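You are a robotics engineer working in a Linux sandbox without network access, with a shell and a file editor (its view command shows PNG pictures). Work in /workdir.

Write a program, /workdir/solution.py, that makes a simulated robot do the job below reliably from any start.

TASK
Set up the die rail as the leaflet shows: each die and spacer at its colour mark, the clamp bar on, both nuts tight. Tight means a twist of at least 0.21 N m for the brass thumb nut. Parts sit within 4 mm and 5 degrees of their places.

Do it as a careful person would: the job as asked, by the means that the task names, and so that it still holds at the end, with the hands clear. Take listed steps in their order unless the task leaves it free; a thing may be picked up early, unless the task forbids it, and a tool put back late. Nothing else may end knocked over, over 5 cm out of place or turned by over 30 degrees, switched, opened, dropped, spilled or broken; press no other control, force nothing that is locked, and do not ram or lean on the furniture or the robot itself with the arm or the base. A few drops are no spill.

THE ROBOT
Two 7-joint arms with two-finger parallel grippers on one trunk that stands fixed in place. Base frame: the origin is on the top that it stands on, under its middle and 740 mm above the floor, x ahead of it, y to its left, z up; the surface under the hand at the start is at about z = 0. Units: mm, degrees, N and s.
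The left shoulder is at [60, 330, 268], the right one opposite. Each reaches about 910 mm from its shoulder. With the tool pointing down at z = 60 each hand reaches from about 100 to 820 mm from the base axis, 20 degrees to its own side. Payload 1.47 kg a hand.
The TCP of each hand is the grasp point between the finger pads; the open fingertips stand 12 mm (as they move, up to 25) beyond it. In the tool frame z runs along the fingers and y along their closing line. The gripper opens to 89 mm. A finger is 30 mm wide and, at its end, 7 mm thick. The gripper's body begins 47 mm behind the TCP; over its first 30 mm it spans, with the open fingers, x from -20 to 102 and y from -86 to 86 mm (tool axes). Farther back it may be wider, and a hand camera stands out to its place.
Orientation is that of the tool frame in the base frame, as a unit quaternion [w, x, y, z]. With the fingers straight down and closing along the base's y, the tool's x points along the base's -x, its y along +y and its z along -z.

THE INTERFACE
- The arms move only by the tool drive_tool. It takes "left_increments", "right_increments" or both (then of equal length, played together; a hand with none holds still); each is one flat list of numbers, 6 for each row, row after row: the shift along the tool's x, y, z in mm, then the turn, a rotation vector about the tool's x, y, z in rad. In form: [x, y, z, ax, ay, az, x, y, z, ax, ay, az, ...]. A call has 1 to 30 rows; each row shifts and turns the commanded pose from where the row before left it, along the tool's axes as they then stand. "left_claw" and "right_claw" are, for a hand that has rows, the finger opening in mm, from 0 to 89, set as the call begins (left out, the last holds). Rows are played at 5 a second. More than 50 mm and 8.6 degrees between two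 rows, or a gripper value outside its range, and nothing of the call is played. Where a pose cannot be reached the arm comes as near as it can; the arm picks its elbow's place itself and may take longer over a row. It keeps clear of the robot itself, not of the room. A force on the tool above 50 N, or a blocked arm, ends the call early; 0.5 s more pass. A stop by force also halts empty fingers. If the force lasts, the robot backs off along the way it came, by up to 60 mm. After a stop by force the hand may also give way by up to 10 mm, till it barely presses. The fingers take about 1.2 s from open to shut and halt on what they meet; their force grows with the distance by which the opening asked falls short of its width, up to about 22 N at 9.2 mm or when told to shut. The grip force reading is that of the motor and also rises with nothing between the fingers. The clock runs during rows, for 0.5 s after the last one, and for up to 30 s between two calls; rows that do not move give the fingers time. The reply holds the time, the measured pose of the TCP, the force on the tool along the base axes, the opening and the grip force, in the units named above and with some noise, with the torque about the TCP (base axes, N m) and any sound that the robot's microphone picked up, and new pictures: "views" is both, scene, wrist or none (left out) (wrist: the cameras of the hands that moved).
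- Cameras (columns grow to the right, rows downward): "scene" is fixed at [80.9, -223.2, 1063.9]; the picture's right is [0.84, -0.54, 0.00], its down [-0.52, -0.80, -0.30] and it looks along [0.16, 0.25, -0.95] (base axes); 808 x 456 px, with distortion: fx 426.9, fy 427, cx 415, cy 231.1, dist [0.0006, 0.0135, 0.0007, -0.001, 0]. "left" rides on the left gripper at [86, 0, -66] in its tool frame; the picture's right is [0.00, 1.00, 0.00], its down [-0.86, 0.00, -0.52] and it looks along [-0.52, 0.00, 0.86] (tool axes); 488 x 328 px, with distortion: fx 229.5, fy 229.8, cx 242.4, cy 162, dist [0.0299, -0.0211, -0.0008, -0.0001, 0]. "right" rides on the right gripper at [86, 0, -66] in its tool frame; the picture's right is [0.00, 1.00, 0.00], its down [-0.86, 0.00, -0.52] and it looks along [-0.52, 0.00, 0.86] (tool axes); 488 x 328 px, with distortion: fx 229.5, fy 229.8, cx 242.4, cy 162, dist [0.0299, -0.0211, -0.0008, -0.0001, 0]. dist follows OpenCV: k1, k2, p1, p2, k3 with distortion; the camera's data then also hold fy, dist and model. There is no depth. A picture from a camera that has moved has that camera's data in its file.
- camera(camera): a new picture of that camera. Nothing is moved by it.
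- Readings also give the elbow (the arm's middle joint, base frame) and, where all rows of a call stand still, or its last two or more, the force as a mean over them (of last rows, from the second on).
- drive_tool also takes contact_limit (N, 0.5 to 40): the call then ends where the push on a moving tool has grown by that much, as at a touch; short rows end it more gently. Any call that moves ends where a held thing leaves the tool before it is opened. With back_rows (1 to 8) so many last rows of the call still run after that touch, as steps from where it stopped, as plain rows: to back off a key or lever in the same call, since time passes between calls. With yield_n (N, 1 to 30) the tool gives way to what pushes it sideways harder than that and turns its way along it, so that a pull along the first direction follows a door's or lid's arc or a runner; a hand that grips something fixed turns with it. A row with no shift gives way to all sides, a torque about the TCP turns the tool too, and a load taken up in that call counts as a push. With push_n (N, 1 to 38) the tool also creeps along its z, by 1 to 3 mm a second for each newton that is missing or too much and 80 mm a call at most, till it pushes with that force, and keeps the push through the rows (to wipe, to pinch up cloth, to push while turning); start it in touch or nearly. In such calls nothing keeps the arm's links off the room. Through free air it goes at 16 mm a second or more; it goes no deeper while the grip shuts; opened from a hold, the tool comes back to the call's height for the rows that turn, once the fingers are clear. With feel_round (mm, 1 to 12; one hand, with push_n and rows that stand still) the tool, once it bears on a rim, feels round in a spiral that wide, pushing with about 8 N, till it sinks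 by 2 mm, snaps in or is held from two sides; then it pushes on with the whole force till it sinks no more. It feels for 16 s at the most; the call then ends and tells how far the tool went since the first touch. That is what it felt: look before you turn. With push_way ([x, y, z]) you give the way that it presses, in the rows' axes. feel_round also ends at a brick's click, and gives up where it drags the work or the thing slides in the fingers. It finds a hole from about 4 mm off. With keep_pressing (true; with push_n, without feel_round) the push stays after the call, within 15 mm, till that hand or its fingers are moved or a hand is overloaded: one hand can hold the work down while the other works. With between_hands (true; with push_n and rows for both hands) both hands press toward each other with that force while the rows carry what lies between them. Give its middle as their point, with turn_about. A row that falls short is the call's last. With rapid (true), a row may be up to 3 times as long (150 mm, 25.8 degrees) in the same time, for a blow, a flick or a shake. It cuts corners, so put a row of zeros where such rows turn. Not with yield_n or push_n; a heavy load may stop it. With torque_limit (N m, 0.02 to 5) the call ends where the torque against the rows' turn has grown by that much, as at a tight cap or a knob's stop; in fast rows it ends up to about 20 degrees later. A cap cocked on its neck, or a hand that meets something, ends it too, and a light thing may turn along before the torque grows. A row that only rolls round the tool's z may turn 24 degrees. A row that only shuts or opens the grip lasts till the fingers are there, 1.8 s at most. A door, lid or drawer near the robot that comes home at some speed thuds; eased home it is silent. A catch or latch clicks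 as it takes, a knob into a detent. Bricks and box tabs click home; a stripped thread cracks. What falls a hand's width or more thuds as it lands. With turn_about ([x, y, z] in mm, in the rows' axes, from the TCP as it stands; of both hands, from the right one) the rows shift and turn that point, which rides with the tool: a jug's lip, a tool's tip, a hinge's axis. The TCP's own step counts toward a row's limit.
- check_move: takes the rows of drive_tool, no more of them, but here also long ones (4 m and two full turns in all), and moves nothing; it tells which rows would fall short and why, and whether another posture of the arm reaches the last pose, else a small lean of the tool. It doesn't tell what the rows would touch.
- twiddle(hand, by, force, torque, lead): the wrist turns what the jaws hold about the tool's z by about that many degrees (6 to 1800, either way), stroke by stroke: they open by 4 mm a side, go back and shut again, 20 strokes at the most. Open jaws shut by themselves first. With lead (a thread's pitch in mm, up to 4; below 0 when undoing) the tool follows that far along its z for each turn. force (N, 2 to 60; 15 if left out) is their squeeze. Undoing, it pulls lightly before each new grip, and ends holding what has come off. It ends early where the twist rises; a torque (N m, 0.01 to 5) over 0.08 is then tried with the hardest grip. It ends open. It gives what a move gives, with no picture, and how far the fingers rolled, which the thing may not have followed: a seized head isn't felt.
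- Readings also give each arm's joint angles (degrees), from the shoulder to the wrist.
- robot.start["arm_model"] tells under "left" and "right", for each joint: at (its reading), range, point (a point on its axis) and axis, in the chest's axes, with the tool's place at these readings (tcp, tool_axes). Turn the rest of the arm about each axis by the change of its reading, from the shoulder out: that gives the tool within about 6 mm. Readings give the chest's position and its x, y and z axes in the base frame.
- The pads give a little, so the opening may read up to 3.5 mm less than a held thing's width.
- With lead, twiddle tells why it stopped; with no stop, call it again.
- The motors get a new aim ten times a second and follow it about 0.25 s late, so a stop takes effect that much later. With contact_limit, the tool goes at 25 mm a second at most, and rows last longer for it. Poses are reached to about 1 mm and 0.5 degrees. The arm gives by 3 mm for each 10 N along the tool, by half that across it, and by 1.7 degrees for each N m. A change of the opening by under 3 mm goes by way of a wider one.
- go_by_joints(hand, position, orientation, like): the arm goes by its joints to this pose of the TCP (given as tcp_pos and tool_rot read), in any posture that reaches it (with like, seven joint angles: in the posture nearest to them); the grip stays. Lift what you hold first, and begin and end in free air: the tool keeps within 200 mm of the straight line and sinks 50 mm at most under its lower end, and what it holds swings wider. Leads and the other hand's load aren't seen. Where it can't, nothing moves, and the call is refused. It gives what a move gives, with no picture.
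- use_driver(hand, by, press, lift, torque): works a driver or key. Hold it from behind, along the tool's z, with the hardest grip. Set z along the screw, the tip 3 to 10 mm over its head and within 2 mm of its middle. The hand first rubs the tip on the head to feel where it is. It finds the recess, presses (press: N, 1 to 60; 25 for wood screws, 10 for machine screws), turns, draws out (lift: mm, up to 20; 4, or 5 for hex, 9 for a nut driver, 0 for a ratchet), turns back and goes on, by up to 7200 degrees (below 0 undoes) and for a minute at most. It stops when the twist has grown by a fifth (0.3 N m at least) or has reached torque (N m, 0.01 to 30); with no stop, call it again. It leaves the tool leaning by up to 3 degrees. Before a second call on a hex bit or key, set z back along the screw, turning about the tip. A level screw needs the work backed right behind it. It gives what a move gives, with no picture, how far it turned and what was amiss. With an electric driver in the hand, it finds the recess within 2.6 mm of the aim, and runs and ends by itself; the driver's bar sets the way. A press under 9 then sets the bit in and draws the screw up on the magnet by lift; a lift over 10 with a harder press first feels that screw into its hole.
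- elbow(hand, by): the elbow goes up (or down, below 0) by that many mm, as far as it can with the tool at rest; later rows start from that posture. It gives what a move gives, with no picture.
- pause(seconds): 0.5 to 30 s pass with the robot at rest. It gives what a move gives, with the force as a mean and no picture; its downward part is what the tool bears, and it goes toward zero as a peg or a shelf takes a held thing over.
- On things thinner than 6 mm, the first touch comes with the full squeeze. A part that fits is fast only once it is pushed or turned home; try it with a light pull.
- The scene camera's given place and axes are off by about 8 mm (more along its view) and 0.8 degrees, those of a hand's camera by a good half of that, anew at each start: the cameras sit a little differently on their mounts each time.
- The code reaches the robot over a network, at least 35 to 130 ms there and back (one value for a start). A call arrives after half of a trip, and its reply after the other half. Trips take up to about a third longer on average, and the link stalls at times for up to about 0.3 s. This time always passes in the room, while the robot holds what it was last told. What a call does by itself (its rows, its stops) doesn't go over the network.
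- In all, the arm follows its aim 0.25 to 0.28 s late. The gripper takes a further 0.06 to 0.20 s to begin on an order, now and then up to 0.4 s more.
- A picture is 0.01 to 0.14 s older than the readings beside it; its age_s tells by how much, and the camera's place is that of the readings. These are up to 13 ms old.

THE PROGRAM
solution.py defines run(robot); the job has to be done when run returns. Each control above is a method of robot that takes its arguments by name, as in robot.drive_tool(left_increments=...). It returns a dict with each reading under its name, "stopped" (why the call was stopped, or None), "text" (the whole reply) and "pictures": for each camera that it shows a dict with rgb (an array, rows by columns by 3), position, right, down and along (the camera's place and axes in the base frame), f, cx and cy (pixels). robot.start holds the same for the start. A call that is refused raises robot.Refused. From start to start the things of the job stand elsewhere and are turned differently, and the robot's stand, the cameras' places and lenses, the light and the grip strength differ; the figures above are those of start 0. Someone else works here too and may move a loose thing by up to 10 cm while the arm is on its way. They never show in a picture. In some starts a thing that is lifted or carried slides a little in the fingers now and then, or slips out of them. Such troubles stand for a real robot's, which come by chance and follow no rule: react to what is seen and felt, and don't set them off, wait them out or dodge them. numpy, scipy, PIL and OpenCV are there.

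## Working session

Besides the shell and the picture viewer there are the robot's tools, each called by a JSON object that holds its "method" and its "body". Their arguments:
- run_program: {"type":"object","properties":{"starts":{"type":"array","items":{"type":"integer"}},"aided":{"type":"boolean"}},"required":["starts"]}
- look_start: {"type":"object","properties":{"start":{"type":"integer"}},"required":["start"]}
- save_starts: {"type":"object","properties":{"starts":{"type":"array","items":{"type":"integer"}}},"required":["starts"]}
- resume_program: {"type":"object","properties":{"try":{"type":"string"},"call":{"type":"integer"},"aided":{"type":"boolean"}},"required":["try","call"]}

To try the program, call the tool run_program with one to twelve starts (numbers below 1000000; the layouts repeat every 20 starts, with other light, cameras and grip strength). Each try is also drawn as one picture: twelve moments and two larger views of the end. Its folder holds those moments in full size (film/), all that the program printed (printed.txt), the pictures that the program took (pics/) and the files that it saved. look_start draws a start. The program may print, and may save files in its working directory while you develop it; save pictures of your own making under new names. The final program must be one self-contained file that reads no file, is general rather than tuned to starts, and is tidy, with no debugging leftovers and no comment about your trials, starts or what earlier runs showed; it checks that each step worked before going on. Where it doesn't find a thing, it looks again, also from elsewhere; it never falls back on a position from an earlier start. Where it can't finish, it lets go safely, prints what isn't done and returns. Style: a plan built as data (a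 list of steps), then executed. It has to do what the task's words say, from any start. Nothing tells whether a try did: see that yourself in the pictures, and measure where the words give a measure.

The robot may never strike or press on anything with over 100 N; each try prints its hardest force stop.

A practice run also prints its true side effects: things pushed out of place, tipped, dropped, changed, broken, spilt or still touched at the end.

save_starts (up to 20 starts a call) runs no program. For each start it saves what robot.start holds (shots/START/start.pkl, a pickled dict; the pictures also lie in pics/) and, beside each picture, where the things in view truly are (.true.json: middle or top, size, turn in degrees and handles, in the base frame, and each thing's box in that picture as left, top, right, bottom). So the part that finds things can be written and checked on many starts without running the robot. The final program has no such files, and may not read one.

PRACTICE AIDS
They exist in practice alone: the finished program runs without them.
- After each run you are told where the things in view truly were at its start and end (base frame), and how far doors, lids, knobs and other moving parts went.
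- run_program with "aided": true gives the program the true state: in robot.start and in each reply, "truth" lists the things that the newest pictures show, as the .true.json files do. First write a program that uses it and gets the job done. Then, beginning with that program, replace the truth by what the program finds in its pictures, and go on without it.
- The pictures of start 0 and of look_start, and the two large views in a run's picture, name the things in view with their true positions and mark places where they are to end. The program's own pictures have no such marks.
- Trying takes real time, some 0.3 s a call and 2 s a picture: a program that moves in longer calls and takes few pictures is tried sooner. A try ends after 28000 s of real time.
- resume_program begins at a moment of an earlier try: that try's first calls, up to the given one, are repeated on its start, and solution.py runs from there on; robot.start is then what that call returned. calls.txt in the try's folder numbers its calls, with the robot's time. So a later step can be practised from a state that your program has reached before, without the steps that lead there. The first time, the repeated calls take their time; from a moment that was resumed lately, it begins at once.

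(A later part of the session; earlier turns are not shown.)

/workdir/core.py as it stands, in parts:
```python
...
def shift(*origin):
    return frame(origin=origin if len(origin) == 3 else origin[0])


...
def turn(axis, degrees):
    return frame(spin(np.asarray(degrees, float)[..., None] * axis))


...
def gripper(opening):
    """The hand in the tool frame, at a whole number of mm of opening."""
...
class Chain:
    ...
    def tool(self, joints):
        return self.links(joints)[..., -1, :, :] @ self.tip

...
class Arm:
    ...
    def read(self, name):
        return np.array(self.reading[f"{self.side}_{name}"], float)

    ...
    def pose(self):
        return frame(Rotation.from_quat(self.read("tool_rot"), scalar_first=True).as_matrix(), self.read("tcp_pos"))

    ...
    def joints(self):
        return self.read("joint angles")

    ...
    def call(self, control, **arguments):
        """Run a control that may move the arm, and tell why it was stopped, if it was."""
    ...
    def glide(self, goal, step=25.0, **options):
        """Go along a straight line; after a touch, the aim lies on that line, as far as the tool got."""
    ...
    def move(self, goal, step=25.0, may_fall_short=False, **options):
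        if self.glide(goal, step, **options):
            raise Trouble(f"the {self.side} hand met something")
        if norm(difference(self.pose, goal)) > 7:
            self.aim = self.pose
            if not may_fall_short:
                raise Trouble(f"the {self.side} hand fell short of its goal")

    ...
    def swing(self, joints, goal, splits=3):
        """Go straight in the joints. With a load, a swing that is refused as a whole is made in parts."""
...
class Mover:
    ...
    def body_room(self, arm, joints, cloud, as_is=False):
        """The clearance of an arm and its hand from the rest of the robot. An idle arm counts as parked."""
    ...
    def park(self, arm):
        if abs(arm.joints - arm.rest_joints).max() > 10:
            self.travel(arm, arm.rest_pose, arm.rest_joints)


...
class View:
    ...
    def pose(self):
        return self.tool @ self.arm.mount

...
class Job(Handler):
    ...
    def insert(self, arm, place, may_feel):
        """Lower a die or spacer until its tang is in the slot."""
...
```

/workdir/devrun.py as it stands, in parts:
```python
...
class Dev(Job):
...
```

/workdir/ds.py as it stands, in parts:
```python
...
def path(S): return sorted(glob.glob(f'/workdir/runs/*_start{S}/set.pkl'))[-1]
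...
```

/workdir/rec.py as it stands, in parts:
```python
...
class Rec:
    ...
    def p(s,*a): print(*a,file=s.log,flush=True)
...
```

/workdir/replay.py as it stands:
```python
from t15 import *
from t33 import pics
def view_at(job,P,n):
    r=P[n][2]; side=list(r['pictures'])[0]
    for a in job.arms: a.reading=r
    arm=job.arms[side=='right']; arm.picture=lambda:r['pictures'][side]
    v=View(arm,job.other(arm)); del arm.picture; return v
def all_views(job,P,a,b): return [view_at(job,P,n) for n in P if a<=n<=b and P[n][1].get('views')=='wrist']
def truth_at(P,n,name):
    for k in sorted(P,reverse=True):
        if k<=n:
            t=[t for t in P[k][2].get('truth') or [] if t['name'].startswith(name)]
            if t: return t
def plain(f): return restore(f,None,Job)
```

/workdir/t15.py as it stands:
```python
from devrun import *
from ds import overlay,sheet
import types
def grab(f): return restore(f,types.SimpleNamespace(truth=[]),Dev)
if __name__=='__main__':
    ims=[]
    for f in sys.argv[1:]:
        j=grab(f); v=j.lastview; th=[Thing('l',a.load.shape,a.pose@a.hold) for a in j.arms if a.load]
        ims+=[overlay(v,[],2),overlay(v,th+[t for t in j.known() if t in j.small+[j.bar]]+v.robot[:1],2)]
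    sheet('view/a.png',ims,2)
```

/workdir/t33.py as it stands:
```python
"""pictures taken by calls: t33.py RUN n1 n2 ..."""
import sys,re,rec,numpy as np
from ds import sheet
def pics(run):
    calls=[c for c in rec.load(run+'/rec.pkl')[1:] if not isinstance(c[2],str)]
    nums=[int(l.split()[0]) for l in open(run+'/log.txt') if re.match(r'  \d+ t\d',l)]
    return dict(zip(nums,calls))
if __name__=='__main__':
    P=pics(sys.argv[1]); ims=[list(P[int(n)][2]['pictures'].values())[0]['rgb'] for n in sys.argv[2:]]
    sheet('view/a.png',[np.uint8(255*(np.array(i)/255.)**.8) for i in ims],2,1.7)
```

```bash
cd /workdir; cat > t40.py <<'E'
from replay import *
run='runs/039_start50'; P=pics(run); job=plain(run+'/ck10_602.pkl' if os.path.exists(run+'/ck10_602.pkl') else glob.glob(run+'/ck10_*')[0])
arm=job.arms[1]
for n in range(613,637):
    r=P[n][2]
    for a in job.arms: a.reading=r
    print(n,P[n][0][:5],r['right_joint angles'],r['right_elbow'],'room %.0f'%job.body_room(arm,arm.joints[None],gripper(30).cloud,as_is=True)[0], r['left_tcp_pos'] if n==613 else '')
for n in (620,622,624,625,627): print(n,P[n][2]['text'][:420].replace('\n',' | '),'\n',P[n][2]['stopped'])
print(arm.chain.limits)
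E
python3 t40.py; python3 - <<'E'
import sys; sys.path.insert(0,'/workdir')
from replay import *
# joint drift in all twiddles
for run in sorted(glob.glob('runs/03[3479]_start*')):
    try: P=pics(run)
    except Exception as e: continue
    ks=[n for n in P if P[n][0]=='twiddle']; seq=[]
    for n in ks:
        if n-1 not in ks: seq.append([n-1])
        seq[-1].append(n)
    for s in seq:
        h=P[s[1]][1]['hand']; a,b=(np.array(P[k][2][h+'_joint angles']) for k in (s[0],s[-1]))
        print(run[5:],h[0],np.round(P[s[0]][2][h+'_tcp_pos'][:2]),a.round(),(b-a).round())
E
```

```text
613 drive [49.0, 34.6, 1.0, 86.0, -0.6, 59.7, 74.6] [195.8, -172.8, 478.0] room 25 [350.5, 629.3, 320.0]
614 go_by [63.7, 23.2, 1.1, 103.6, -0.4, 53.2, 94.6] [130.9, -183.9, 518.9] room 25 
615 drive [63.7, 23.3, 1.0, 103.6, -0.3, 53.1, 95.1] [131.3, -184.2, 517.3] room 25 
616 drive [63.7, 26.4, 1.1, 105.4, -0.5, 48.2, 95.2] [139.7, -168.4, 505.7] room 25 
617 drive [62.9, 27.1, 1.8, 106.4, 0.0, 45.8, 94.7] [142.2, -168.3, 506.1] room 25 
618 twidd [65.0, 27.0, -0.7, 107.3, 2.3, 44.5, 93.3] [137.8, -167.4, 505.8] room 25 
619 twidd [64.3, 27.2, 0.0, 107.6, 2.0, 43.8, 93.8] [137.8, -166.7, 503.8] room 25 
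620 twidd [121.5, 61.7, -75.3, 102.4, 65.2, 70.7, 175.5] [-34.2, -76.0, 398.2] room -20 
621 drive [121.5, 61.7, -75.3, 102.4, 65.2, 70.7, 175.5] [-34.2, -76.0, 398.2] room -20 
622 drive [121.5, 61.6, -75.2, 102.4, 65.0, 70.7, 175.6] [-32.8, -74.6, 396.8] room -20 
623 drive [121.5, 61.6, -75.2, 102.5, 65.0, 70.6, 175.5] [-32.8, -74.6, 396.8] room -20 
624 drive [121.5, 61.5, -75.2, 102.5, 65.0, 70.6, 175.5] [-32.8, -74.6, 396.8] room -19 
625 drive [121.6, 61.5, -75.0, 102.2, 65.2, 70.5, 175.5] [-32.8, -74.6, 396.8] room -19 
626 drive [121.5, 61.5, -75.6, 102.0, 64.4, 70.8, 175.7] [-31.7, -80.8, 397.3] room -19 
627 drive [121.5, 61.4, -75.6, 102.0, 64.2, 70.8, 175.7] [-31.7, -80.8, 397.3] room -19 
628 drive [121.5, 61.4, -75.6, 102.0, 64.3, 70.8, 175.7] [-31.7, -80.8, 397.3] room -19 
629 drive [121.5, 61.4, -75.6, 102.0, 64.3, 70.8, 175.7] [-31.7, -80.8, 397.3] room -19 
630 drive [121.5, 61.4, -75.6, 101.9, 64.2, 70.9, 175.7] [-31.7, -80.8, 397.3] room -19 
631 go_by [110.8, 26.8, -55.4, 101.5, 24.7, 77.6, 162.9] [44.9, -165.5, 517.0] room 25 
632 go_by [64.6, 22.5, 0.1, 102.4, -0.3, 55.3, 94.9] [129.4, -185.6, 518.9] room 25 
633 drive [64.6, 27.6, 0.2, 105.6, -0.4, 46.9, 95.1] [138.9, -164.2, 504.0] room 25 
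634 twidd [56.0, 28.0, 9.8, 105.9, -6.6, 46.4, 35.0] [155.2, -171.0, 502.1] room 25 
635 drive [56.0, 28.0, 9.8, 105.9, -6.6, 46.4, 35.0] [155.2, -171.0, 502.1] room 25 
636 drive [55.5, 23.9, 10.5, 104.1, -5.6, 52.3, 34.4] [147.8, -188.6, 515.6] room 25 
620 t: 1093.3 | left_tcp_pos: [351.1, 629.1, 319.8] | left_tool_rot: [-0.002, 0.906, 0.424, 0.0] | left_ft_force: [0.5, -0.3, -0.7] | left_torque: [-0.01, 0.02, 0.01] | left_grip_width: 88.7 | left_grip_force: 0.0 | left_joint angles: [-47.3, -12.1, 1.5, 114.7, 0.1, 77.3, 4.2] | left_elbow: [54.2, 320.6, 566.5] | right_tcp_pos: [299.5, 176.6, 71.7] | right_tool_rot: [0.003, -0.27, 0.963, 0.01] | right_ft_force: [0.0, -0.4, 0.0] | right_torque:  
 the arm has no room for the strokes
622 t: 1096.0 | left_tcp_pos: [351.1, 629.1, 319.8] | left_tool_rot: [-0.002, 0.906, 0.424, 0.0] | left_ft_force: [-0.9, 0.1, -0.2] | left_torque: [-0.04, 0.02, 0.0] | left_grip_width: 88.7 | left_grip_force: 0.0 | left_joint angles: [-47.3, -12.1, 1.5, 114.7, 0.1, 77.3, 4.2] | left_elbow: [54.2, 320.6, 566.5] | right_tcp_pos: [299.3, 176.4, 72.0] | right_tool_rot: [0.003, -0.27, 0.963, 0.01] | right_ft_force: [-0.9, 0.0, 0.1] | right_torque: [ 
 stopped in row 2 (right hand): the arm was blocked (arm near the robot's body); the commanded pose is now the measured one
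624 t: 1098.4 | left_tcp_pos: [351.1, 629.1, 319.8] | left_tool_rot: [-0.002, 0.906, 0.424, 0.0] | left_ft_force: [0.0, 1.0, 0.4] | left_torque: [0.02, 0.04, 0.0] | left_grip_width: 88.7 | left_grip_force: 0.1 | left_joint angles: [-47.3, -12.1, 1.5, 114.7, 0.1, 77.3, 4.2] | left_elbow: [54.2, 320.6, 566.5] | right_tcp_pos: [299.3, 176.3, 72.1] | right_tool_rot: [0.003, -0.27, 0.963, 0.01] | right_ft_force: [-0.5, 1.1, 0.1] | right_torque: [0.0 
 None
625 t: 1099.1 | left_tcp_pos: [351.1, 629.1, 319.8] | left_tool_rot: [-0.002, 0.906, 0.424, 0.0] | left_ft_force: [-0.2, 0.0, 0.0] | left_torque: [-0.01, -0.01, -0.02] | left_grip_width: 88.7 | left_grip_force: 0.2 | left_joint angles: [-47.3, -12.1, 1.5, 114.7, 0.1, 77.3, 4.2] | left_elbow: [54.2, 320.6, 566.5] | right_tcp_pos: [296.9, 179.7, 71.3] | right_tool_rot: [0.003, -0.272, 0.962, 0.013] | right_ft_force: [-2.0, 5.7, -2.2] | right_torq 
 stopped in row 1 (right hand): the arm was blocked (hand on something outside); the commanded pose is now the measured one
627 t: 1102.2 | left_tcp_pos: [351.1, 629.1, 319.8] | left_tool_rot: [-0.002, 0.906, 0.424, 0.0] | left_ft_force: [-0.5, -0.1, 0.1] | left_torque: [0.0, -0.01, -0.02] | left_grip_width: 88.7 | left_grip_force: 0.0 | left_joint angles: [-47.3, -12.1, 1.5, 114.7, 0.1, 77.3, 4.2] | left_elbow: [54.2, 320.6, 566.5] | right_tcp_pos: [301.5, 177.3, 76.6] | right_tool_rot: [0.007, -0.272, 0.962, 0.007] | right_ft_force: [0.1, 0.2, 0.7] | right_torque: 
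 stopped in row 2 (right hand): the arm was blocked (hand on something outside); the commanded pose is now the measured one
[[-175. -116. -175.   -3. -175.  -95. -175.]
 [ 175.  118.  175.  181.  175.  178.  175.]]
033_start16 r [302. 273.] [ 67.  44.   2.  79.  -2.  57. -48.] [ -0.   2.   1.  -3.   0.   1. 134.]
033_start16 l [299. -97.] [ 57.  15.   4. 125.  -1.  38.   1.] [-26.   4.  27.  -2. -14.   3. -21.]
033_start19 r [249. 227.] [ 70.  32.   1.  98.  -1.  50. 102.] [ 0.  1. -0. -1.  1.  0. 18.]
033_start19 l [ 249. -148.] [ 65.  20.   3. 118.  -2.  42. -51.] [-28.   4.  30.  -1. -18.   2.  20.]
033_start5 r [299. 177.] [ 61.  27.   4. 107.  -2.  45. -84.] [ 33.   5. -36.   0.  24.   0. 168.]
033_start5 l [ 300. -198.] [ 64.  30.   2. 101.  -2.  48. -24.] [-20.   3.  24.   1. -18.   0.  -0.]
033_start6 r [250. 227.] [ 70.  32.   1.  98.  -0.  50. 102.] [ 0.  0. -1.  1.  2. -2. 16.]
033_start6 l [ 249. -147.] [ 67.  19.   1. 119.  -1.  41. -22.] [-30.   4.  32.  -0. -19.   1.  -6.]
033_start7 r [299. 177.] [ 62.  28.   3. 105.  -2.  47. -24.] [-11.   1.  12.   0.  -7.  -1.  52.]
033_start7 l [ 299. -198.] [ 64.  30.   3. 102.  -2.  47. -54.] [-23.   4.  27.   0. -20.   1.  14.]
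034_start0 r [300. 177.] [ 64.  27.   0. 105.  -0.  48. 100.] [ 11.   2. -12.  -1.   8.   1.  18.]
034_start0 l [ 300. -196.] [ 62.  30.   4. 101.  -2.  48. -84.] [-29.   8.  34.  -1. -25.   4.   3.]
034_start10 r [299. 177.] [ 63.  27.   2. 107.  -2.  45.   6.] [ 14.   2. -15.  -0.   9.  -0. 130.]
034_start10 l [ 299. -196.] [ 63.  30.   3. 102.  -2.  47.   3.] [-18.   3.  20.  -2. -14.   3. -14.]
034_start11 r [299. -23.] [ 51.  -1.   1. 145.  -0.  35. -33.] [-24.   1.  24.   0.  -0.  -1.  28.]
034_start11 r [ 300. -398.] [-16. -30.   0. 171.   0.  39.  44.] [-7.  2. 10.  0.  7. -2. 14.]
034_start14 r [249. 226.] [ 69.  32.   2.  98.  -2.  50. -17.] [-18.   3.  20.   0. -15.  -1.  28.]
034_start14 l [ 249. -146.] [ 64.  19.   4. 118.  -2.  42.   9.] [-22.   4.  23.  -1. -14.   1.  -8.]
034_start15 r [299. 178.] [ 61.  28.   4. 106.  -3.  47. -53.] [  7.   1.  -9.   0.   7.  -1. 183.]
034_start15 l [ 299. -196.] [ 64.  30.   2. 102.  -2.  47.   6.] [-14.   2.  16.  -1. -10.   1.  11.]
034_start17 l [300. 275.] [ 13. -30.   0. 172.  -1.  38. -45.] [ 10.   2. -13.  -1.  -9.  -1. -27.]
034_start17 l [300. -97.] [ 58.  16.   3. 123.  -1.  41. -28.] [-30.   4.  30.   0. -14.  -1.  -7.]
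034_start3 r [300. 275.] [ 66.  44.   4.  79.  -2.  57. -21.] [-10.   3.  16.  -1. -15.   2.  27.]
034_start3 l [299. -97.] [ 58.  16.   3. 123.  -1.  42.   1.] [-25.   3.  26.   0. -13.  -1. -10.]
034_start8 r [300. 126.] [ 58.  20.   4. 117.  -1.  43. -55.] [ 23.   2. -24.   1.  13.  -1. 189.]
034_start8 l [ 300. -247.] [65. 39.  3. 86. -1. 55.  6.] [ -8.   1.  10.   1. -10.  -1.  14.]
037_start42 r [300. 276.] [67. 44.  2. 79. -1. 56. 98.] [ 4.  0. -5.  1.  4. -1. 19.]
037_start42 r [299. -98.] [ 43. -10.   2. 156.   1.  34. -46.] [-35.  -1.  37.   0.  13.  -2. 202.]
037_start61 r [300. 228.] [ 65.  35.   2.  93.  -1.  51. -21.] [-16.   3.  20.  -1. -15.   2.  28.]
037_start61 r [ 299. -145.] [ 37. -16.   1. 161.   0.  36. -82.] [-32.  -0.  34.  -0.  18.  -0. 174.]
037_start66 r [250. 228.] [ 68.  32.   4.  99.  -2.  48. -16.] [-13.   3.  16.  -0. -13.   1.  30.]
037_start66 l [ 249. -147.] [ 66.  20.   3. 117.  -2.  43. -80.] [-32.   6.  34.   0. -23.   1.  22.]
037_start71 r [299. -22.] [ 49.  -0.   3. 145.   0.  35. -68.] [-22.   2.  22.  -0.  -2.  -0. 201.]
037_start71 r [ 299. -397.] [-15. -30.  -1. 172.  -0.  38. -42.] [-24.  -2.  32.   0.  26.  -0. 183.]
037_start72 r [299. 277.] [69. 45. -0. 78. -0. 57. 99.] [ 4.  3. -6. -3.  5.  3. 32.]
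037_start72 l [300. -96.] [ 58.  16.   3. 124.  -3.  40. -87.] [-35.   5.  36.   1. -20.  -0.  19.]
039_start48 l [300. 128.] [ 38. -14.   2. 160.   2.  34. -52.] [-9. -0.  9.  0.  5. -1. 36.]
039_start48 l [300. 127.] [ 40. -14.   0. 160.   0.  34. -50.] [ -3.   2.   3.  -0.   1.  -1. -57.]
039_start48 l [ 299. -248.] [ 65.  39.   3.  86.  -2.  54. -22.] [ -30.   10.   42.   -2.  -34.    7. -122.]
039_start48 l [ 300. -247.] [ 66.  39.   1.  87.  -1.  54. -22.] [-15.   2.  19.  -0. -15.   1.  -6.]
039_start49 r [251.  26.] [ 59.   2.   3. 142.   1.  35.  91.] [-16.   0.  16.   0.   0.  -0. -40.]
039_start49 r [249.  27.] [ 58.   2.   4. 142.  -0.  36.  92.] [-21.   2.  21.  -0.  -2.  -1.   3.]
039_start49 l [ 250. -346.] [ 51.  73.  62.  49. -58.  82. -57.] [ 15. -11. -44.   0.  43. -10.  26.]
039_start49 l [ 250. -347.] [ 51.  73.  63.  48. -59.  82. -57.] [ 11. -10. -35.   2.  35. -10. -19.]
039_start50 r [299. 177.] [ 63.  27.   2. 106.   0.  46.  95.] [ 59.  35. -77.  -4.  65.  25.  81.]
039_start50 r [299. 177.] [ 65.  28.   0. 106.  -0.  47.  95.] [ -9.   0.  10.   0.  -6.  -0. -60.]
039_start50 l [ 299. -196.] [ 64.  29.   2. 103.  -2.  46.   7.] [-18.   3.  20.  -1. -14.   1. -10.]
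039_start53 r [300. 177.] [ 62.  27.   3. 106.  -2.  46. -83.] [ 11.   1. -13.   1.   9.  -2. 197.]
039_start53 l [ 301. -196.] [ 64.  30.   2. 100.  -0.  49.  95.] [ -32.    9.   40.   -2.  -30.    6. -193.]
039_start55 r [302. 176.] [ 61.  28.   4. 106.  -3.  47. -84.] [ -2.   1.   3.  -1.  -2.   1. 137.]
039_start55 l [ 299. -197.] [ 64.  30.   2. 102.  -1.  47. -24.] [-23.   3.  26.   1. -19.   0.  -6.]
039_start56 r [300. 278.] [ 66.  44.   3.  78.  -2.  57. -21.] [-14.   2.  20.   1. -19.  -0.   6.]
039_start56 l [300. -97.] [ 57.  16.   4. 124.  -1.  40.   1.] [-26.   4.  27.  -1. -14.   2. -21.]
```

```bash
cd /workdir; python3 - <<'E'
import sys; sys.path.insert(0,'/workdir')
from replay import *
k=0
rows=[]
for run in sorted(glob.glob('runs/03[3479]_start*')):
    try: P=pics(run)
    except Exception as e: continue
    for n in P:
        if P[n][0]=='twiddle':
            h=P[n][1]['hand']; a,b=(np.array(P[k][2][h+'_joint angles']) for k in (n-1,n)); r=P[n][2]
            if not rows: print([k for k in r if 'left' not in k and 'right' not in k]); print(r['text'][-500:])
            rows.append((h[0],run[5:],n,a[0],a[2],a[6],b[2]-a[2],b[6]-a[6],r['t']-P[n-1][2]['t'],r['fingers rolled'],(r['stopped'] or '')[:12]))
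for side in 'rl':
    R=[r for r in rows if r[0]==side and not r[-1] and r[-2]>700]
    for lo in range(-120,130,30):
        S=[r for r in R if lo<=r[5]<lo+30]
        if S: print(side,lo,len(S),'dq3',np.round([r[6] for r in S]).astype(int)[:16].tolist(),'dq7',np.round(np.mean([r[7] for r in S])),'T',np.round(np.mean([r[8] for r in S])))
E
```

```text
['stopped', 'text', 't', 'chest position', 'chest axes', 'fingers rolled', 'strokes', 'truth', 'pictures']
.0]
left_elbow: [53.7, 319.5, 568.8]
right_tcp_pos: [299.6, 276.8, 74.7]
right_tool_rot: [0.0, 0.858, -0.513, 0.002]
right_ft_force: [-0.2, -0.9, -0.3]
right_mean force: [-0.14, 0.03, 0.07]
right_torque: [0.02, -0.03, 0.03]
right_grip_width: 42.0
right_grip_force: 0.1
right_joint angles: [78.2, 46.1, -14.0, 76.5, 11.5, 58.8, 124.2]
right_elbow: [121.4, -88.3, 437.3]
chest position: [-0.2, 0.2, 267.8]
chest axes: [[1.0, 0.0, 0.0], [0.0, 1.0, 0.0], [0.0, 0.0, 1.0]]
fingers rolled: 720.0
strokes: 5
r -90 5 dq3 [-8, 31, 15, -8, -9] dq7 176.0 T 42.0
r -60 6 dq3 [-16, 16, -12, -21, 29, 30] dq7 172.0 T 41.0
r -30 6 dq3 [-14, -14, -18, -17, -16, -18] dq7 173.0 T 42.0
r 0 1 dq3 [-24] dq7 169.0 T 42.0
r 30 3 dq3 [3, 4, 0] dq7 -0.0 T 52.0
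r 60 2 dq3 [0, 2] dq7 -0.0 T 53.0
r 90 27 dq3 [1, 2, 0, 3, 0, 2, 0, -6, -2, -1, 0, 0, -1, 0, 0, 6] dq7 0.0 T 51.0
r 120 11 dq3 [6, 0, 0, 4, 2, 4, 0, 2, 1, 0, -2] dq7 0.0 T 50.0
l -90 11 dq3 [25, 6, 2, 29, 5, 2, 34, 2, 0, 0, 0] dq7 4.0 T 52.0
l -60 12 dq3 [25, 5, 1, 20, 5, -4, -1, -2, 7, 3, -33, -33] dq7 1.0 T 52.0
l -30 14 dq3 [16, 4, 1, 22, 4, 2, 21, 5, 2, 14, 14, 16, 5, 2] dq7 4.0 T 51.0
l 0 8 dq3 [52, 46, 47, 46, 47, 41, 46, 48] dq7 -160.0 T 42.0
l 90 1 dq3 [34] dq7 -164.0 T 42.0
```

```bash
cd /workdir; cat > solution.py <<'E'
import sys; sys.path.insert(0,'/workdir')
from devrun import *
def run(robot):
    r=rec.Rec(robot); job=Dev(r); L,R=job.arms
    job.park(R); job.park(L)
    q=np.array([63.7,23.2,1.1,103.6,-0.4,53.2,94.6]); R.swing(q,R.chain.tool(q))
    R.move(shift(0,0,-40)@R.aim,claw=30)
    def show(t,s): print(t,s,R.joints,R.read('elbow'),R.pose[:3,3],R.reading['text'].split('\n')[0][:100])
    for by in (-60,-60,-60):
        try: show('down',R.call('elbow',hand='right',by=by))
        except Trouble as e: print(e)
    q=np.array([121.5,61.7,-75.3,102.4,65.2,70.7,170]); 
    show('turn',R.glide(R.aim@turn(Z,40),7)); show('turn',R.glide(R.aim@turn(Z,30),7))
    show('low',R.glide(shift(0,0,-12)@R.aim))
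    show('up',R.glide(shift(0,0,30)@R.aim,5))
    try: show('elbow up',R.call('elbow',hand='right',by=110))
    except Trouble as e: print(e)
    R.aim=R.pose
    show('up',R.glide(shift(0,0,45)@R.aim,5))
E
```

```text
(no output)
```

{"method": "run_program", "body": {"starts": [50], "aided": true}}

```text
start 50: the program ran to its end; ended at 27 s after 13 calls; force stops 0; side effects: none; picture: runs/040_start50/film.png
truly, at the start (base frame, mm): green-marked die middle [190.0, 312.0, 26.0], turned -73.0 degrees; gap spacer middle [347.0, 295.0, 30.0], turned -90.0 degrees; purple-marked die middle [522.0, 364.0, 26.0], turned -105.0 degrees; white-marked die middle [454.0, 373.0, 26.0], turned 102.0 degrees; yellow-marked die middle [183.0, -138.0, 26.0], turned 110.0 degrees; blue-marked die middle [252.0, -398.0, 26.0], turned -160.0 degrees; gap spacer middle [402.0, -417.0, 20.0], turned 179.0 degrees; red-marked die middle [468.0, -186.0, 26.0], turned -89.0 degrees; clamp bar middle [401.0, 40.0, 36.0], turned 87.0 degrees; brass thumb nut middle [460.0, 142.0, 11.0], turned 172.0 degrees; brass thumb nut middle [460.0, -27.0, 17.0], turned -91.0 degrees; die block middle [385.0, -315.0, 10.0], turned -90.0 degrees; leaflet middle [609.0, 2.0, 133.0], turned -90.0 degrees; bar rest middle [431.0, 9.0, 8.0], turned -91.0 degrees; die block middle [385.0, 295.0, 10.0], turned -90.0 degrees
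truly, at the end (base frame, mm): green-marked die middle [190.0, 312.0, 26.0], turned -73.0 degrees; gap spacer middle [347.0, 295.0, 30.0], turned -90.0 degrees; purple-marked die middle [522.0, 364.0, 26.0], turned -105.0 degrees; white-marked die middle [454.0, 373.0, 26.0], turned 102.0 degrees; yellow-marked die middle [183.0, -138.0, 26.0], turned 110.0 degrees; red-marked die middle [468.0, -186.0, 26.0], turned -89.0 degrees; clamp bar middle [401.0, 40.0, 36.0], turned 87.0 degrees; brass thumb nut middle [460.0, 142.0, 11.0], turned 172.0 degrees; brass thumb nut middle [460.0, -27.0, 17.0], turned -91.0 degrees; die block middle [385.0, 295.0, 10.0], turned -90.0 degrees; bar rest middle [431.0, 9.0, 8.0], turned -91.0 degrees; leaflet middle [609.0, 2.0, 133.0], turned -90.0 degrees
down None [ 13.1  47.8  63.9 102.3 -48.7  62.4 124.4] [ 274.  -230.5  450.7] [300.8 176.   88.3] t: 13.5
down None [  7.4  62.5  78.  100.7 -64.2  74.5 131.3] [ 315.1 -246.8  393.1] [300.6 175.8  87.9] t: 14.6
down None [  5.9  77.   89.5  99.8 -77.2  87.2 135. ] [ 341.1 -246.8  333.3] [300.7 175.8  88. ] t: 15.7
turn None [  6.1  74.3  87.4 100.  -75.   84.9 174.6] [ 333.1 -247.4  344.5] [299.5 176.   87.3] t: 17.9
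turn None [ 41.2  29.3  26.5 105.1 -16.6  49.3 175.4] [ 178.1 -192.2  500.4] [299.8 176.8  87.8] t: 19.9
low None [ 41.7  30.6  26.  105.3 -17.3  48.  175.9] [ 186.6 -187.2  492.9] [298.7 177.8  75.5] t: 21.1
up None [ 45.1  26.8  22.2 104.3 -12.5  51.2 172.7] [ 169.3 -193.6  508.2] [300.  177.4 105.7] t: 23.6
elbow up None [ 45.1  26.8  22.2 104.3 -12.5  51.2 172.7] [ 169.3 -193.6  508.2] [300.  177.4 105.6] t: 24.4
up None [ 44.5  22.9  23.  102.3 -10.3  56.8 171.2] [ 161.2 -203.9  521.2] [299.7 175.7 149.2] t: 27.2
```

```bash
cd /workdir; cat > solution.py <<'E'
import sys; sys.path.insert(0,'/workdir')
from devrun import *
def run(robot):
    r=rec.Rec(robot); job=Dev(r); L,R=job.arms
    job.park(R); job.park(L)
    q=np.array([63.7,23.2,1.1,103.6,-0.4,53.2,94.6]); R.swing(q,R.chain.tool(q))
    R.move(shift(0,0,-50)@R.aim,claw=30)
    def show(t,s): print(t,s,R.joints,R.read('elbow'),R.pose[:3,3],R.reading['text'].split('\n')[0][:100])
    for _ in range(2):
        for a in (80,50,30): show('turn',R.glide(R.aim@turn(Z,a),7))
        R.aim=R.pose; p=R.pose
        show('up',R.glide(shift(0,0,45)@R.aim,5,contact_limit=8)); R.aim=R.pose
        if _: show('elbow up',R.call('elbow',hand='right',by=110))
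        show('back',R.glide(p@turn(Z,-120),7))
        if _: show('elbow up',R.call('elbow',hand='right',by=110))
        R.aim=R.pose
        show('up',R.glide(shift(0,0,45)@R.aim,5))
        R.swing(q,R.chain.tool(q)); R.move(shift(0,0,-50)@R.aim)
E
```

```text
(no output)
```

{"method": "run_program", "body": {"starts": [50], "aided": true}}

```text
start 50: the program ran to its end; ended at 54 s after 22 calls; force stops 0; side effects: none; picture: runs/041_start50/film.png
truly, at the start (base frame, mm): green-marked die middle [190.0, 312.0, 26.0], turned -73.0 degrees; gap spacer middle [347.0, 295.0, 30.0], turned -90.0 degrees; purple-marked die middle [522.0, 364.0, 26.0], turned -105.0 degrees; white-marked die middle [454.0, 373.0, 26.0], turned 102.0 degrees; yellow-marked die middle [183.0, -138.0, 26.0], turned 110.0 degrees; blue-marked die middle [252.0, -398.0, 26.0], turned -160.0 degrees; gap spacer middle [402.0, -417.0, 20.0], turned 179.0 degrees; red-marked die middle [468.0, -186.0, 26.0], turned -89.0 degrees; clamp bar middle [401.0, 40.0, 36.0], turned 87.0 degrees; brass thumb nut middle [460.0, 142.0, 11.0], turned 172.0 degrees; brass thumb nut middle [460.0, -27.0, 17.0], turned -91.0 degrees; die block middle [385.0, -315.0, 10.0], turned -90.0 degrees; leaflet middle [609.0, 2.0, 133.0], turned -90.0 degrees; bar rest middle [431.0, 9.0, 8.0], turned -91.0 degrees; die block middle [385.0, 295.0, 10.0], turned -90.0 degrees
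truly, at the end (base frame, mm): green-marked die middle [190.0, 312.0, 26.0], turned -73.0 degrees; gap spacer middle [347.0, 295.0, 30.0], turned -90.0 degrees; purple-marked die middle [522.0, 364.0, 26.0], turned -105.0 degrees; white-marked die middle [454.0, 373.0, 26.0], turned 102.0 degrees; yellow-marked die middle [183.0, -138.0, 26.0], turned 110.0 degrees; gap spacer middle [402.0, -417.0, 20.0], turned 179.0 degrees; red-marked die middle [468.0, -186.0, 26.0], turned -89.0 degrees; clamp bar middle [401.0, 40.0, 36.0], turned 87.0 degrees; brass thumb nut middle [460.0, 142.0, 11.0], turned 172.0 degrees; brass thumb nut middle [460.0, -27.0, 17.0], turned -91.0 degrees; die block middle [385.0, 295.0, 10.0], turned -90.0 degrees; bar rest middle [431.0, 9.0, 8.0], turned -91.0 degrees; leaflet middle [609.0, 2.0, 133.0], turned -90.0 degrees
turn None [ 75.5  28.  -12.  106.2   7.9  46.3 169.1] [ 114.7 -154.4  504.9] [298.7 176.1  76.2] t: 15.4
turn None [120.3  59.  -73.3 101.2  60.9  70.1 175.3] [-29.3 -80.7 406.8] [299.1 176.9  77.4] t: 17.4
turn None [120.2  58.9 -73.2 101.2  60.8  70.  175.3] [-29.3 -80.7 406.8] [299.2 176.6  77.1] t: 18.1
up None [122.1  58.8 -79.7  99.3  60.   76.5 175.6] [-33.2 -87.  413.8] [299.3 176.8 121.9] t: 20.9
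back None [115.2  48.7 -62.7 102.3  49.4  61.7  60.5] [ -1.4 -99.8 441.5] [300.2 176.3  77.1] t: 25.7
up None [116.8  44.8 -65.9 101.   45.1  65.5  62.8] [   5.1 -112.   462.8] [299.8 176.3 120.7] t: 28.7
turn None [ 75.5  28.4 -12.  105.6   8.1  47.  168.8] [ 116.9 -155.   502.8] [299.1 176.9  76.2] t: 35.9
turn None [120.6  58.5 -73.  101.9  60.8  69.4 175.2] [-29.5 -79.8 406. ] [298.  176.   76.4] t: 37.9
turn None [120.4  58.5 -72.9 101.8  60.7  69.3 175.2] [-27.8 -82.7 409.7] [298.5 175.6  76.2] t: 38.6
up None [122.6  59.6 -80.5  99.7  60.9  76.9 175.2] [-33.3 -86.6 408.2] [298.5 176.2 121.9] t: 41.4
elbow up None [122.6  59.6 -80.5  99.7  60.9  76.9 175.2] [-33.3 -86.6 408.2] [298.5 176.1 121.8] t: 42.3
back None [115.   48.2 -62.1 102.5  48.8  61.2  60.9] [  2.8 -98.1 444.8] [299.6 175.9  76.4] t: 46.9
elbow up None [ 85.1  29.6 -23.  105.6  15.1  47.9  81.1] [  93.1 -147.2  499.2] [299.7 175.4  77. ] t: 48.3
up None [ 85.7  25.6 -24.  103.3  12.7  53.9  82.8] [  96.  -161.8  510.8] [299.5 177.  122.6] t: 51.1
```

```bash
cd /workdir; ls; wc -l src/*.py; cat src/i_job.py
```

```text
__pycache__
build.py
cal0.pkl
cal1.pkl
cal17.pkl
collect.py
core.py
dev.py
devrun.py
ds.py
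e1.py
ed.py
fake.py
geo.py
kin.py
lay.py
mont.py
pics
probe.npy
rec.py
replay.py
runs
shots
show.sh
solution.py
src
start0
t1.py
t10.py
t11.py
t12.py
t13.py
t14.py
t15.py
t16.py
t17.py
t18.py
t19.py
t2.py
t20.py
t21.py
t22.py
t23.py
t24.py
t25.py
t26.py
t27.py
t28.py
t29.py
t3.py
t30.py
t31.py
t32.py
t33.py
t34.py
t35.py
t36.py
t37.py
t38.py
t39.py
t4.py
t40.py
t5.py
t6.py
t7.py
t8.py
t9.py
tmp
view
  328 src/a_shapes.py
  221 src/b_arms.py
  137 src/c_motion.py
  265 src/d_views.py
  194 src/e_match.py
  181 src/f_scene.py
  173 src/g_grips.py
  149 src/h_hands.py
  174 src/i_job.py
 1822 total
# ---------------------------------------------------------------- the job

TWIST, LEAST_TWIST = 0.28, 0.23     # N m; a nut is tight from 0.21 on
PITCH, THREAD = 1.25, 2300          # mm for each turn; degrees from the stud's tip down to the bar
PLAY = 2.0                          # mm that a camera may be off when it checks a fitted part
PART_NAMES = ["spacer" if colour == "black" else f"{colour} die" for colour, _ in ROW]


class Job(Handler):
    """The steps of the leaflet. Each one checks its work, and raises Trouble if that is not right."""

    def __init__(self, robot):
        super().__init__(robot)
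        self.row, self.nuts = [], {}    # the parts in the slot, in their order; the nuts on the studs

    def on_rail(self, pose):
        return (inv(self.rail.pose) @ pose)[:3, 3]

    def offset_of(self, thing, arm, axis):
        """Look how far a part sits from its pose, along one of the rail's axes; if it is off, from more sides."""
        views, offsets = [self.snap(arm)], np.linspace(-8, 12, 81)
        if self.is_gone(thing, views[0]):
            self.forget(thing)
            raise Trouble(f"the {thing.name} is not on the rail")
        poses = shift(offsets[:, None] * self.rail.pose[:3, axis]) @ thing.pose

        def best_fit():
            return self.evidence(views, thing).terms(poses, 0.7, 600)[2].argmax()

        if abs(offsets[best_fit()]) > PLAY:
            views += self.look_round(thing.middle)
        best = best_fit()
        if abs(offsets[best]) <= PLAY:      # the arm is more exact than the camera
            return 0
        thing.pose = poses[best]
        return offsets[best]

    def insert(self, arm, place, may_feel):
        """Lower a die or spacer until its tang is in the slot."""
        for _ in range(4):
            arm.move(shift(0, 0, 58) @ place @ inv(arm.hold), 8.0)
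            height = self.let_down(arm, place, force=12)
            if 5 < height < 14 and may_feel:
                arm.press(10, feel_round=3)
                arm.move(shift(0, 0, 3.5) @ arm.pose)
                arm.aim, height = arm.pose, self.height_over(arm, place, 5)
            if height < 5:
                return
            arm.move(shift(0, 0, 58 - height) @ arm.aim, 8.0)
            place = shift((1.8 if height > 14 else -1.5) * self.rail.pose[:3, 0]) @ place
        raise Trouble(f"the {arm.load.name} did not go into the slot")

    def seat(self, index):
        """Put a die or spacer into the slot, a little off its neighbour, and slide it up to its mark."""
        shape, half, along = die_shape(*ROW[index]), ROW[index][1] / 2, self.rail.pose[:3, 0]
        free_from = self.on_rail(self.row[-1].pose)[0] + ROW[index - 1][1] / 2 if index else -STOP
        entry, target = min(free_from + half + 4, (free_from + STOP) / 2), MARKS[index] - 1.6 - 0.15 * index
        way = self.fetch(shape, self.rail.pose @ shift(entry, 0, SEAT - TANG), steepest=16)
        arm, thing, is_last = way.arm, way.thing, index == len(ROW) - 1
        self.insert(arm, way.goal, may_feel=not is_last)
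        if not is_last:
            tool = arm.pose
            arm.move(shift(0, 0, 1.5) @ tool)
            arm.glide(shift((target - self.on_rail(tool @ arm.hold)[0]) * along) @ arm.aim, 1.0, contact_limit=10)
            arm.glide(shift(0, 0, -8) @ arm.aim, 1.0, contact_limit=3)
        self.let_go(way)
        felt = self.on_rail(thing.pose)[0]
        thing.pose = shift((felt - entry) * along) @ way.goal
        off = abs(felt + self.offset_of(thing, arm, 0) - MARKS[index])
        if off > 3.3:
            raise Trouble(f"the {thing.name} is {off:.1f} mm off its mark")
        thing.fitted = True
        self.row.append(thing)

    def lay_bar(self):
        """Lower the bar beside the dies, bring it up to them just over the studs, and thread it on."""
        way = self.fetch(BAR, self.rail.pose @ shift(0, STUD_Y, WALL), steepest=5)
        arm, across = way.arm, self.rail.pose[:3, 1]
        over = shift(0, 0, STUD_TOP - WALL + 5) @ way.goal @ inv(arm.hold)
        arm.move(shift(-4 * across) @ over, 4.0, contact_limit=5)
        arm.glide(shift(-0.6 * across) @ over, 1.0, contact_limit=5)
        for _ in range(4):
            arm.press(10, feel_round=3)
            if self.height_over(arm, way.goal, 4) < 5.5:
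                break
        else:
            raise Trouble("the clamp bar did not go down over the studs")
        self.let_go(way)
        self.bar.pose = way.goal
        if self.offset_of(self.bar, arm, 2) > 3:
            raise Trouble("the clamp bar does not lie flat")
        self.bar.pose, self.bar.fitted = way.goal, True

    def put_nut_on(self, side):
        """Set a nut on a stud and feel it onto the stud's tip. The fingers stay on it."""
        way = self.fetch(NUT, self.rail.pose @ shift(side * STUD_X, STUD_Y, STUD_TOP), steepest=5, centred=True)
        arm = way.arm
        arm.glide(shift(0, 0, 5) @ way.goal @ inv(arm.hold), 4.0, contact_limit=4)
        arm.press(8, feel_round=3)
        if self.height_over(arm, way.goal, -1.5) > -1.5:
            raise Trouble("the thumb nut did not find the stud")
        self.unload(arm)
        way.thing.pose, way.thing.fitted = shift(0, 0, -4) @ way.goal, True
        self.nuts[side] = way

    def screw_nut(self, side):
        """Run a nut down until the wrist feels the twist, and look whether it sits on the bar."""
        if side in self.nuts and self.nuts[side].thing.fitted:
            way = self.nuts[side]
            tool = way.thing.pose @ way.grip
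            self.hover(way.arm, raised(backed(tool), gripper(WIDE).cloud), way.joints[1])
            way.arm.move(tool, 4.0, claw=way.openings[1], contact_limit=6)
        else:
            self.put_nut_on(side)
        way = self.nuts[side]
        arm, nut = way.arm, way.thing
        rolled, stopped = 0, None
        while not stopped and rolled < THREAD + 1200:
            torque = TWIST if rolled < THREAD + 600 else LEAST_TWIST
            stopped = arm.call("twiddle", hand=arm.side, by=720, lead=PITCH, torque=torque)
            rolled += max(arm.reading["fingers rolled"], 180)
        arm.aim, arm.claw = arm.pose, arm.opening
        self.withdraw(arm, arm.opening)
        nut.pose = shift(0, 0, WALL + BAR_TOP - STUD_TOP) @ way.goal
        if self.offset_of(nut, arm, 2) > 0:
            raise Trouble("the thumb nut is not down on the bar")
        if not stopped or "torque asked" not in stopped:
            raise Trouble("the thumb nut did not come tight")

    def stand_back(self):
        for arm in self.arms:
            self.park(arm)

    def recover(self):
        self.free_hands()
        if self.table.pose is not None:
            self.search()


# ---------------------------------------------------------------- the plan

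ATTEMPTS = 8
SETBACKS = Trouble, ValueError, IndexError      # the last two come from pictures that leave a fit without data
PLAN = ([("find the rail and the parts", "survey", ())]
        + [(f"seat part {i + 1}, the {name}", "seat", (i,)) for i, name in enumerate(PART_NAMES)]
        + [("lay the clamp bar on", "lay_bar", ()),
           ("screw the first nut tight", "screw_nut", (-1,)),
           ("screw the second nut tight", "screw_nut", (1,)),
           ("bring the hands clear", "stand_back", ())])


def perform(job, words, action, arguments):
    """Try a step until it has worked; tells whether it did."""
    for attempt in range(ATTEMPTS):
        try:
            if attempt:
                job.recover()
            getattr(job, action)(*arguments)
            return True
        except SETBACKS as setback:
            print(f"{words}: {setback}")
    return False


def run(robot):
    job = Job(robot)
    for number, step in enumerate(PLAN):
        if not perform(job, *step):
            print("Not done: " + "; ".join(words for words, *_ in PLAN[number:]))
            for wind_up in job.free_hands, job.put_down_here, job.stand_back:
                with suppress(*SETBACKS):
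                    wind_up()
            return
    print("The die rail is set up.")
```

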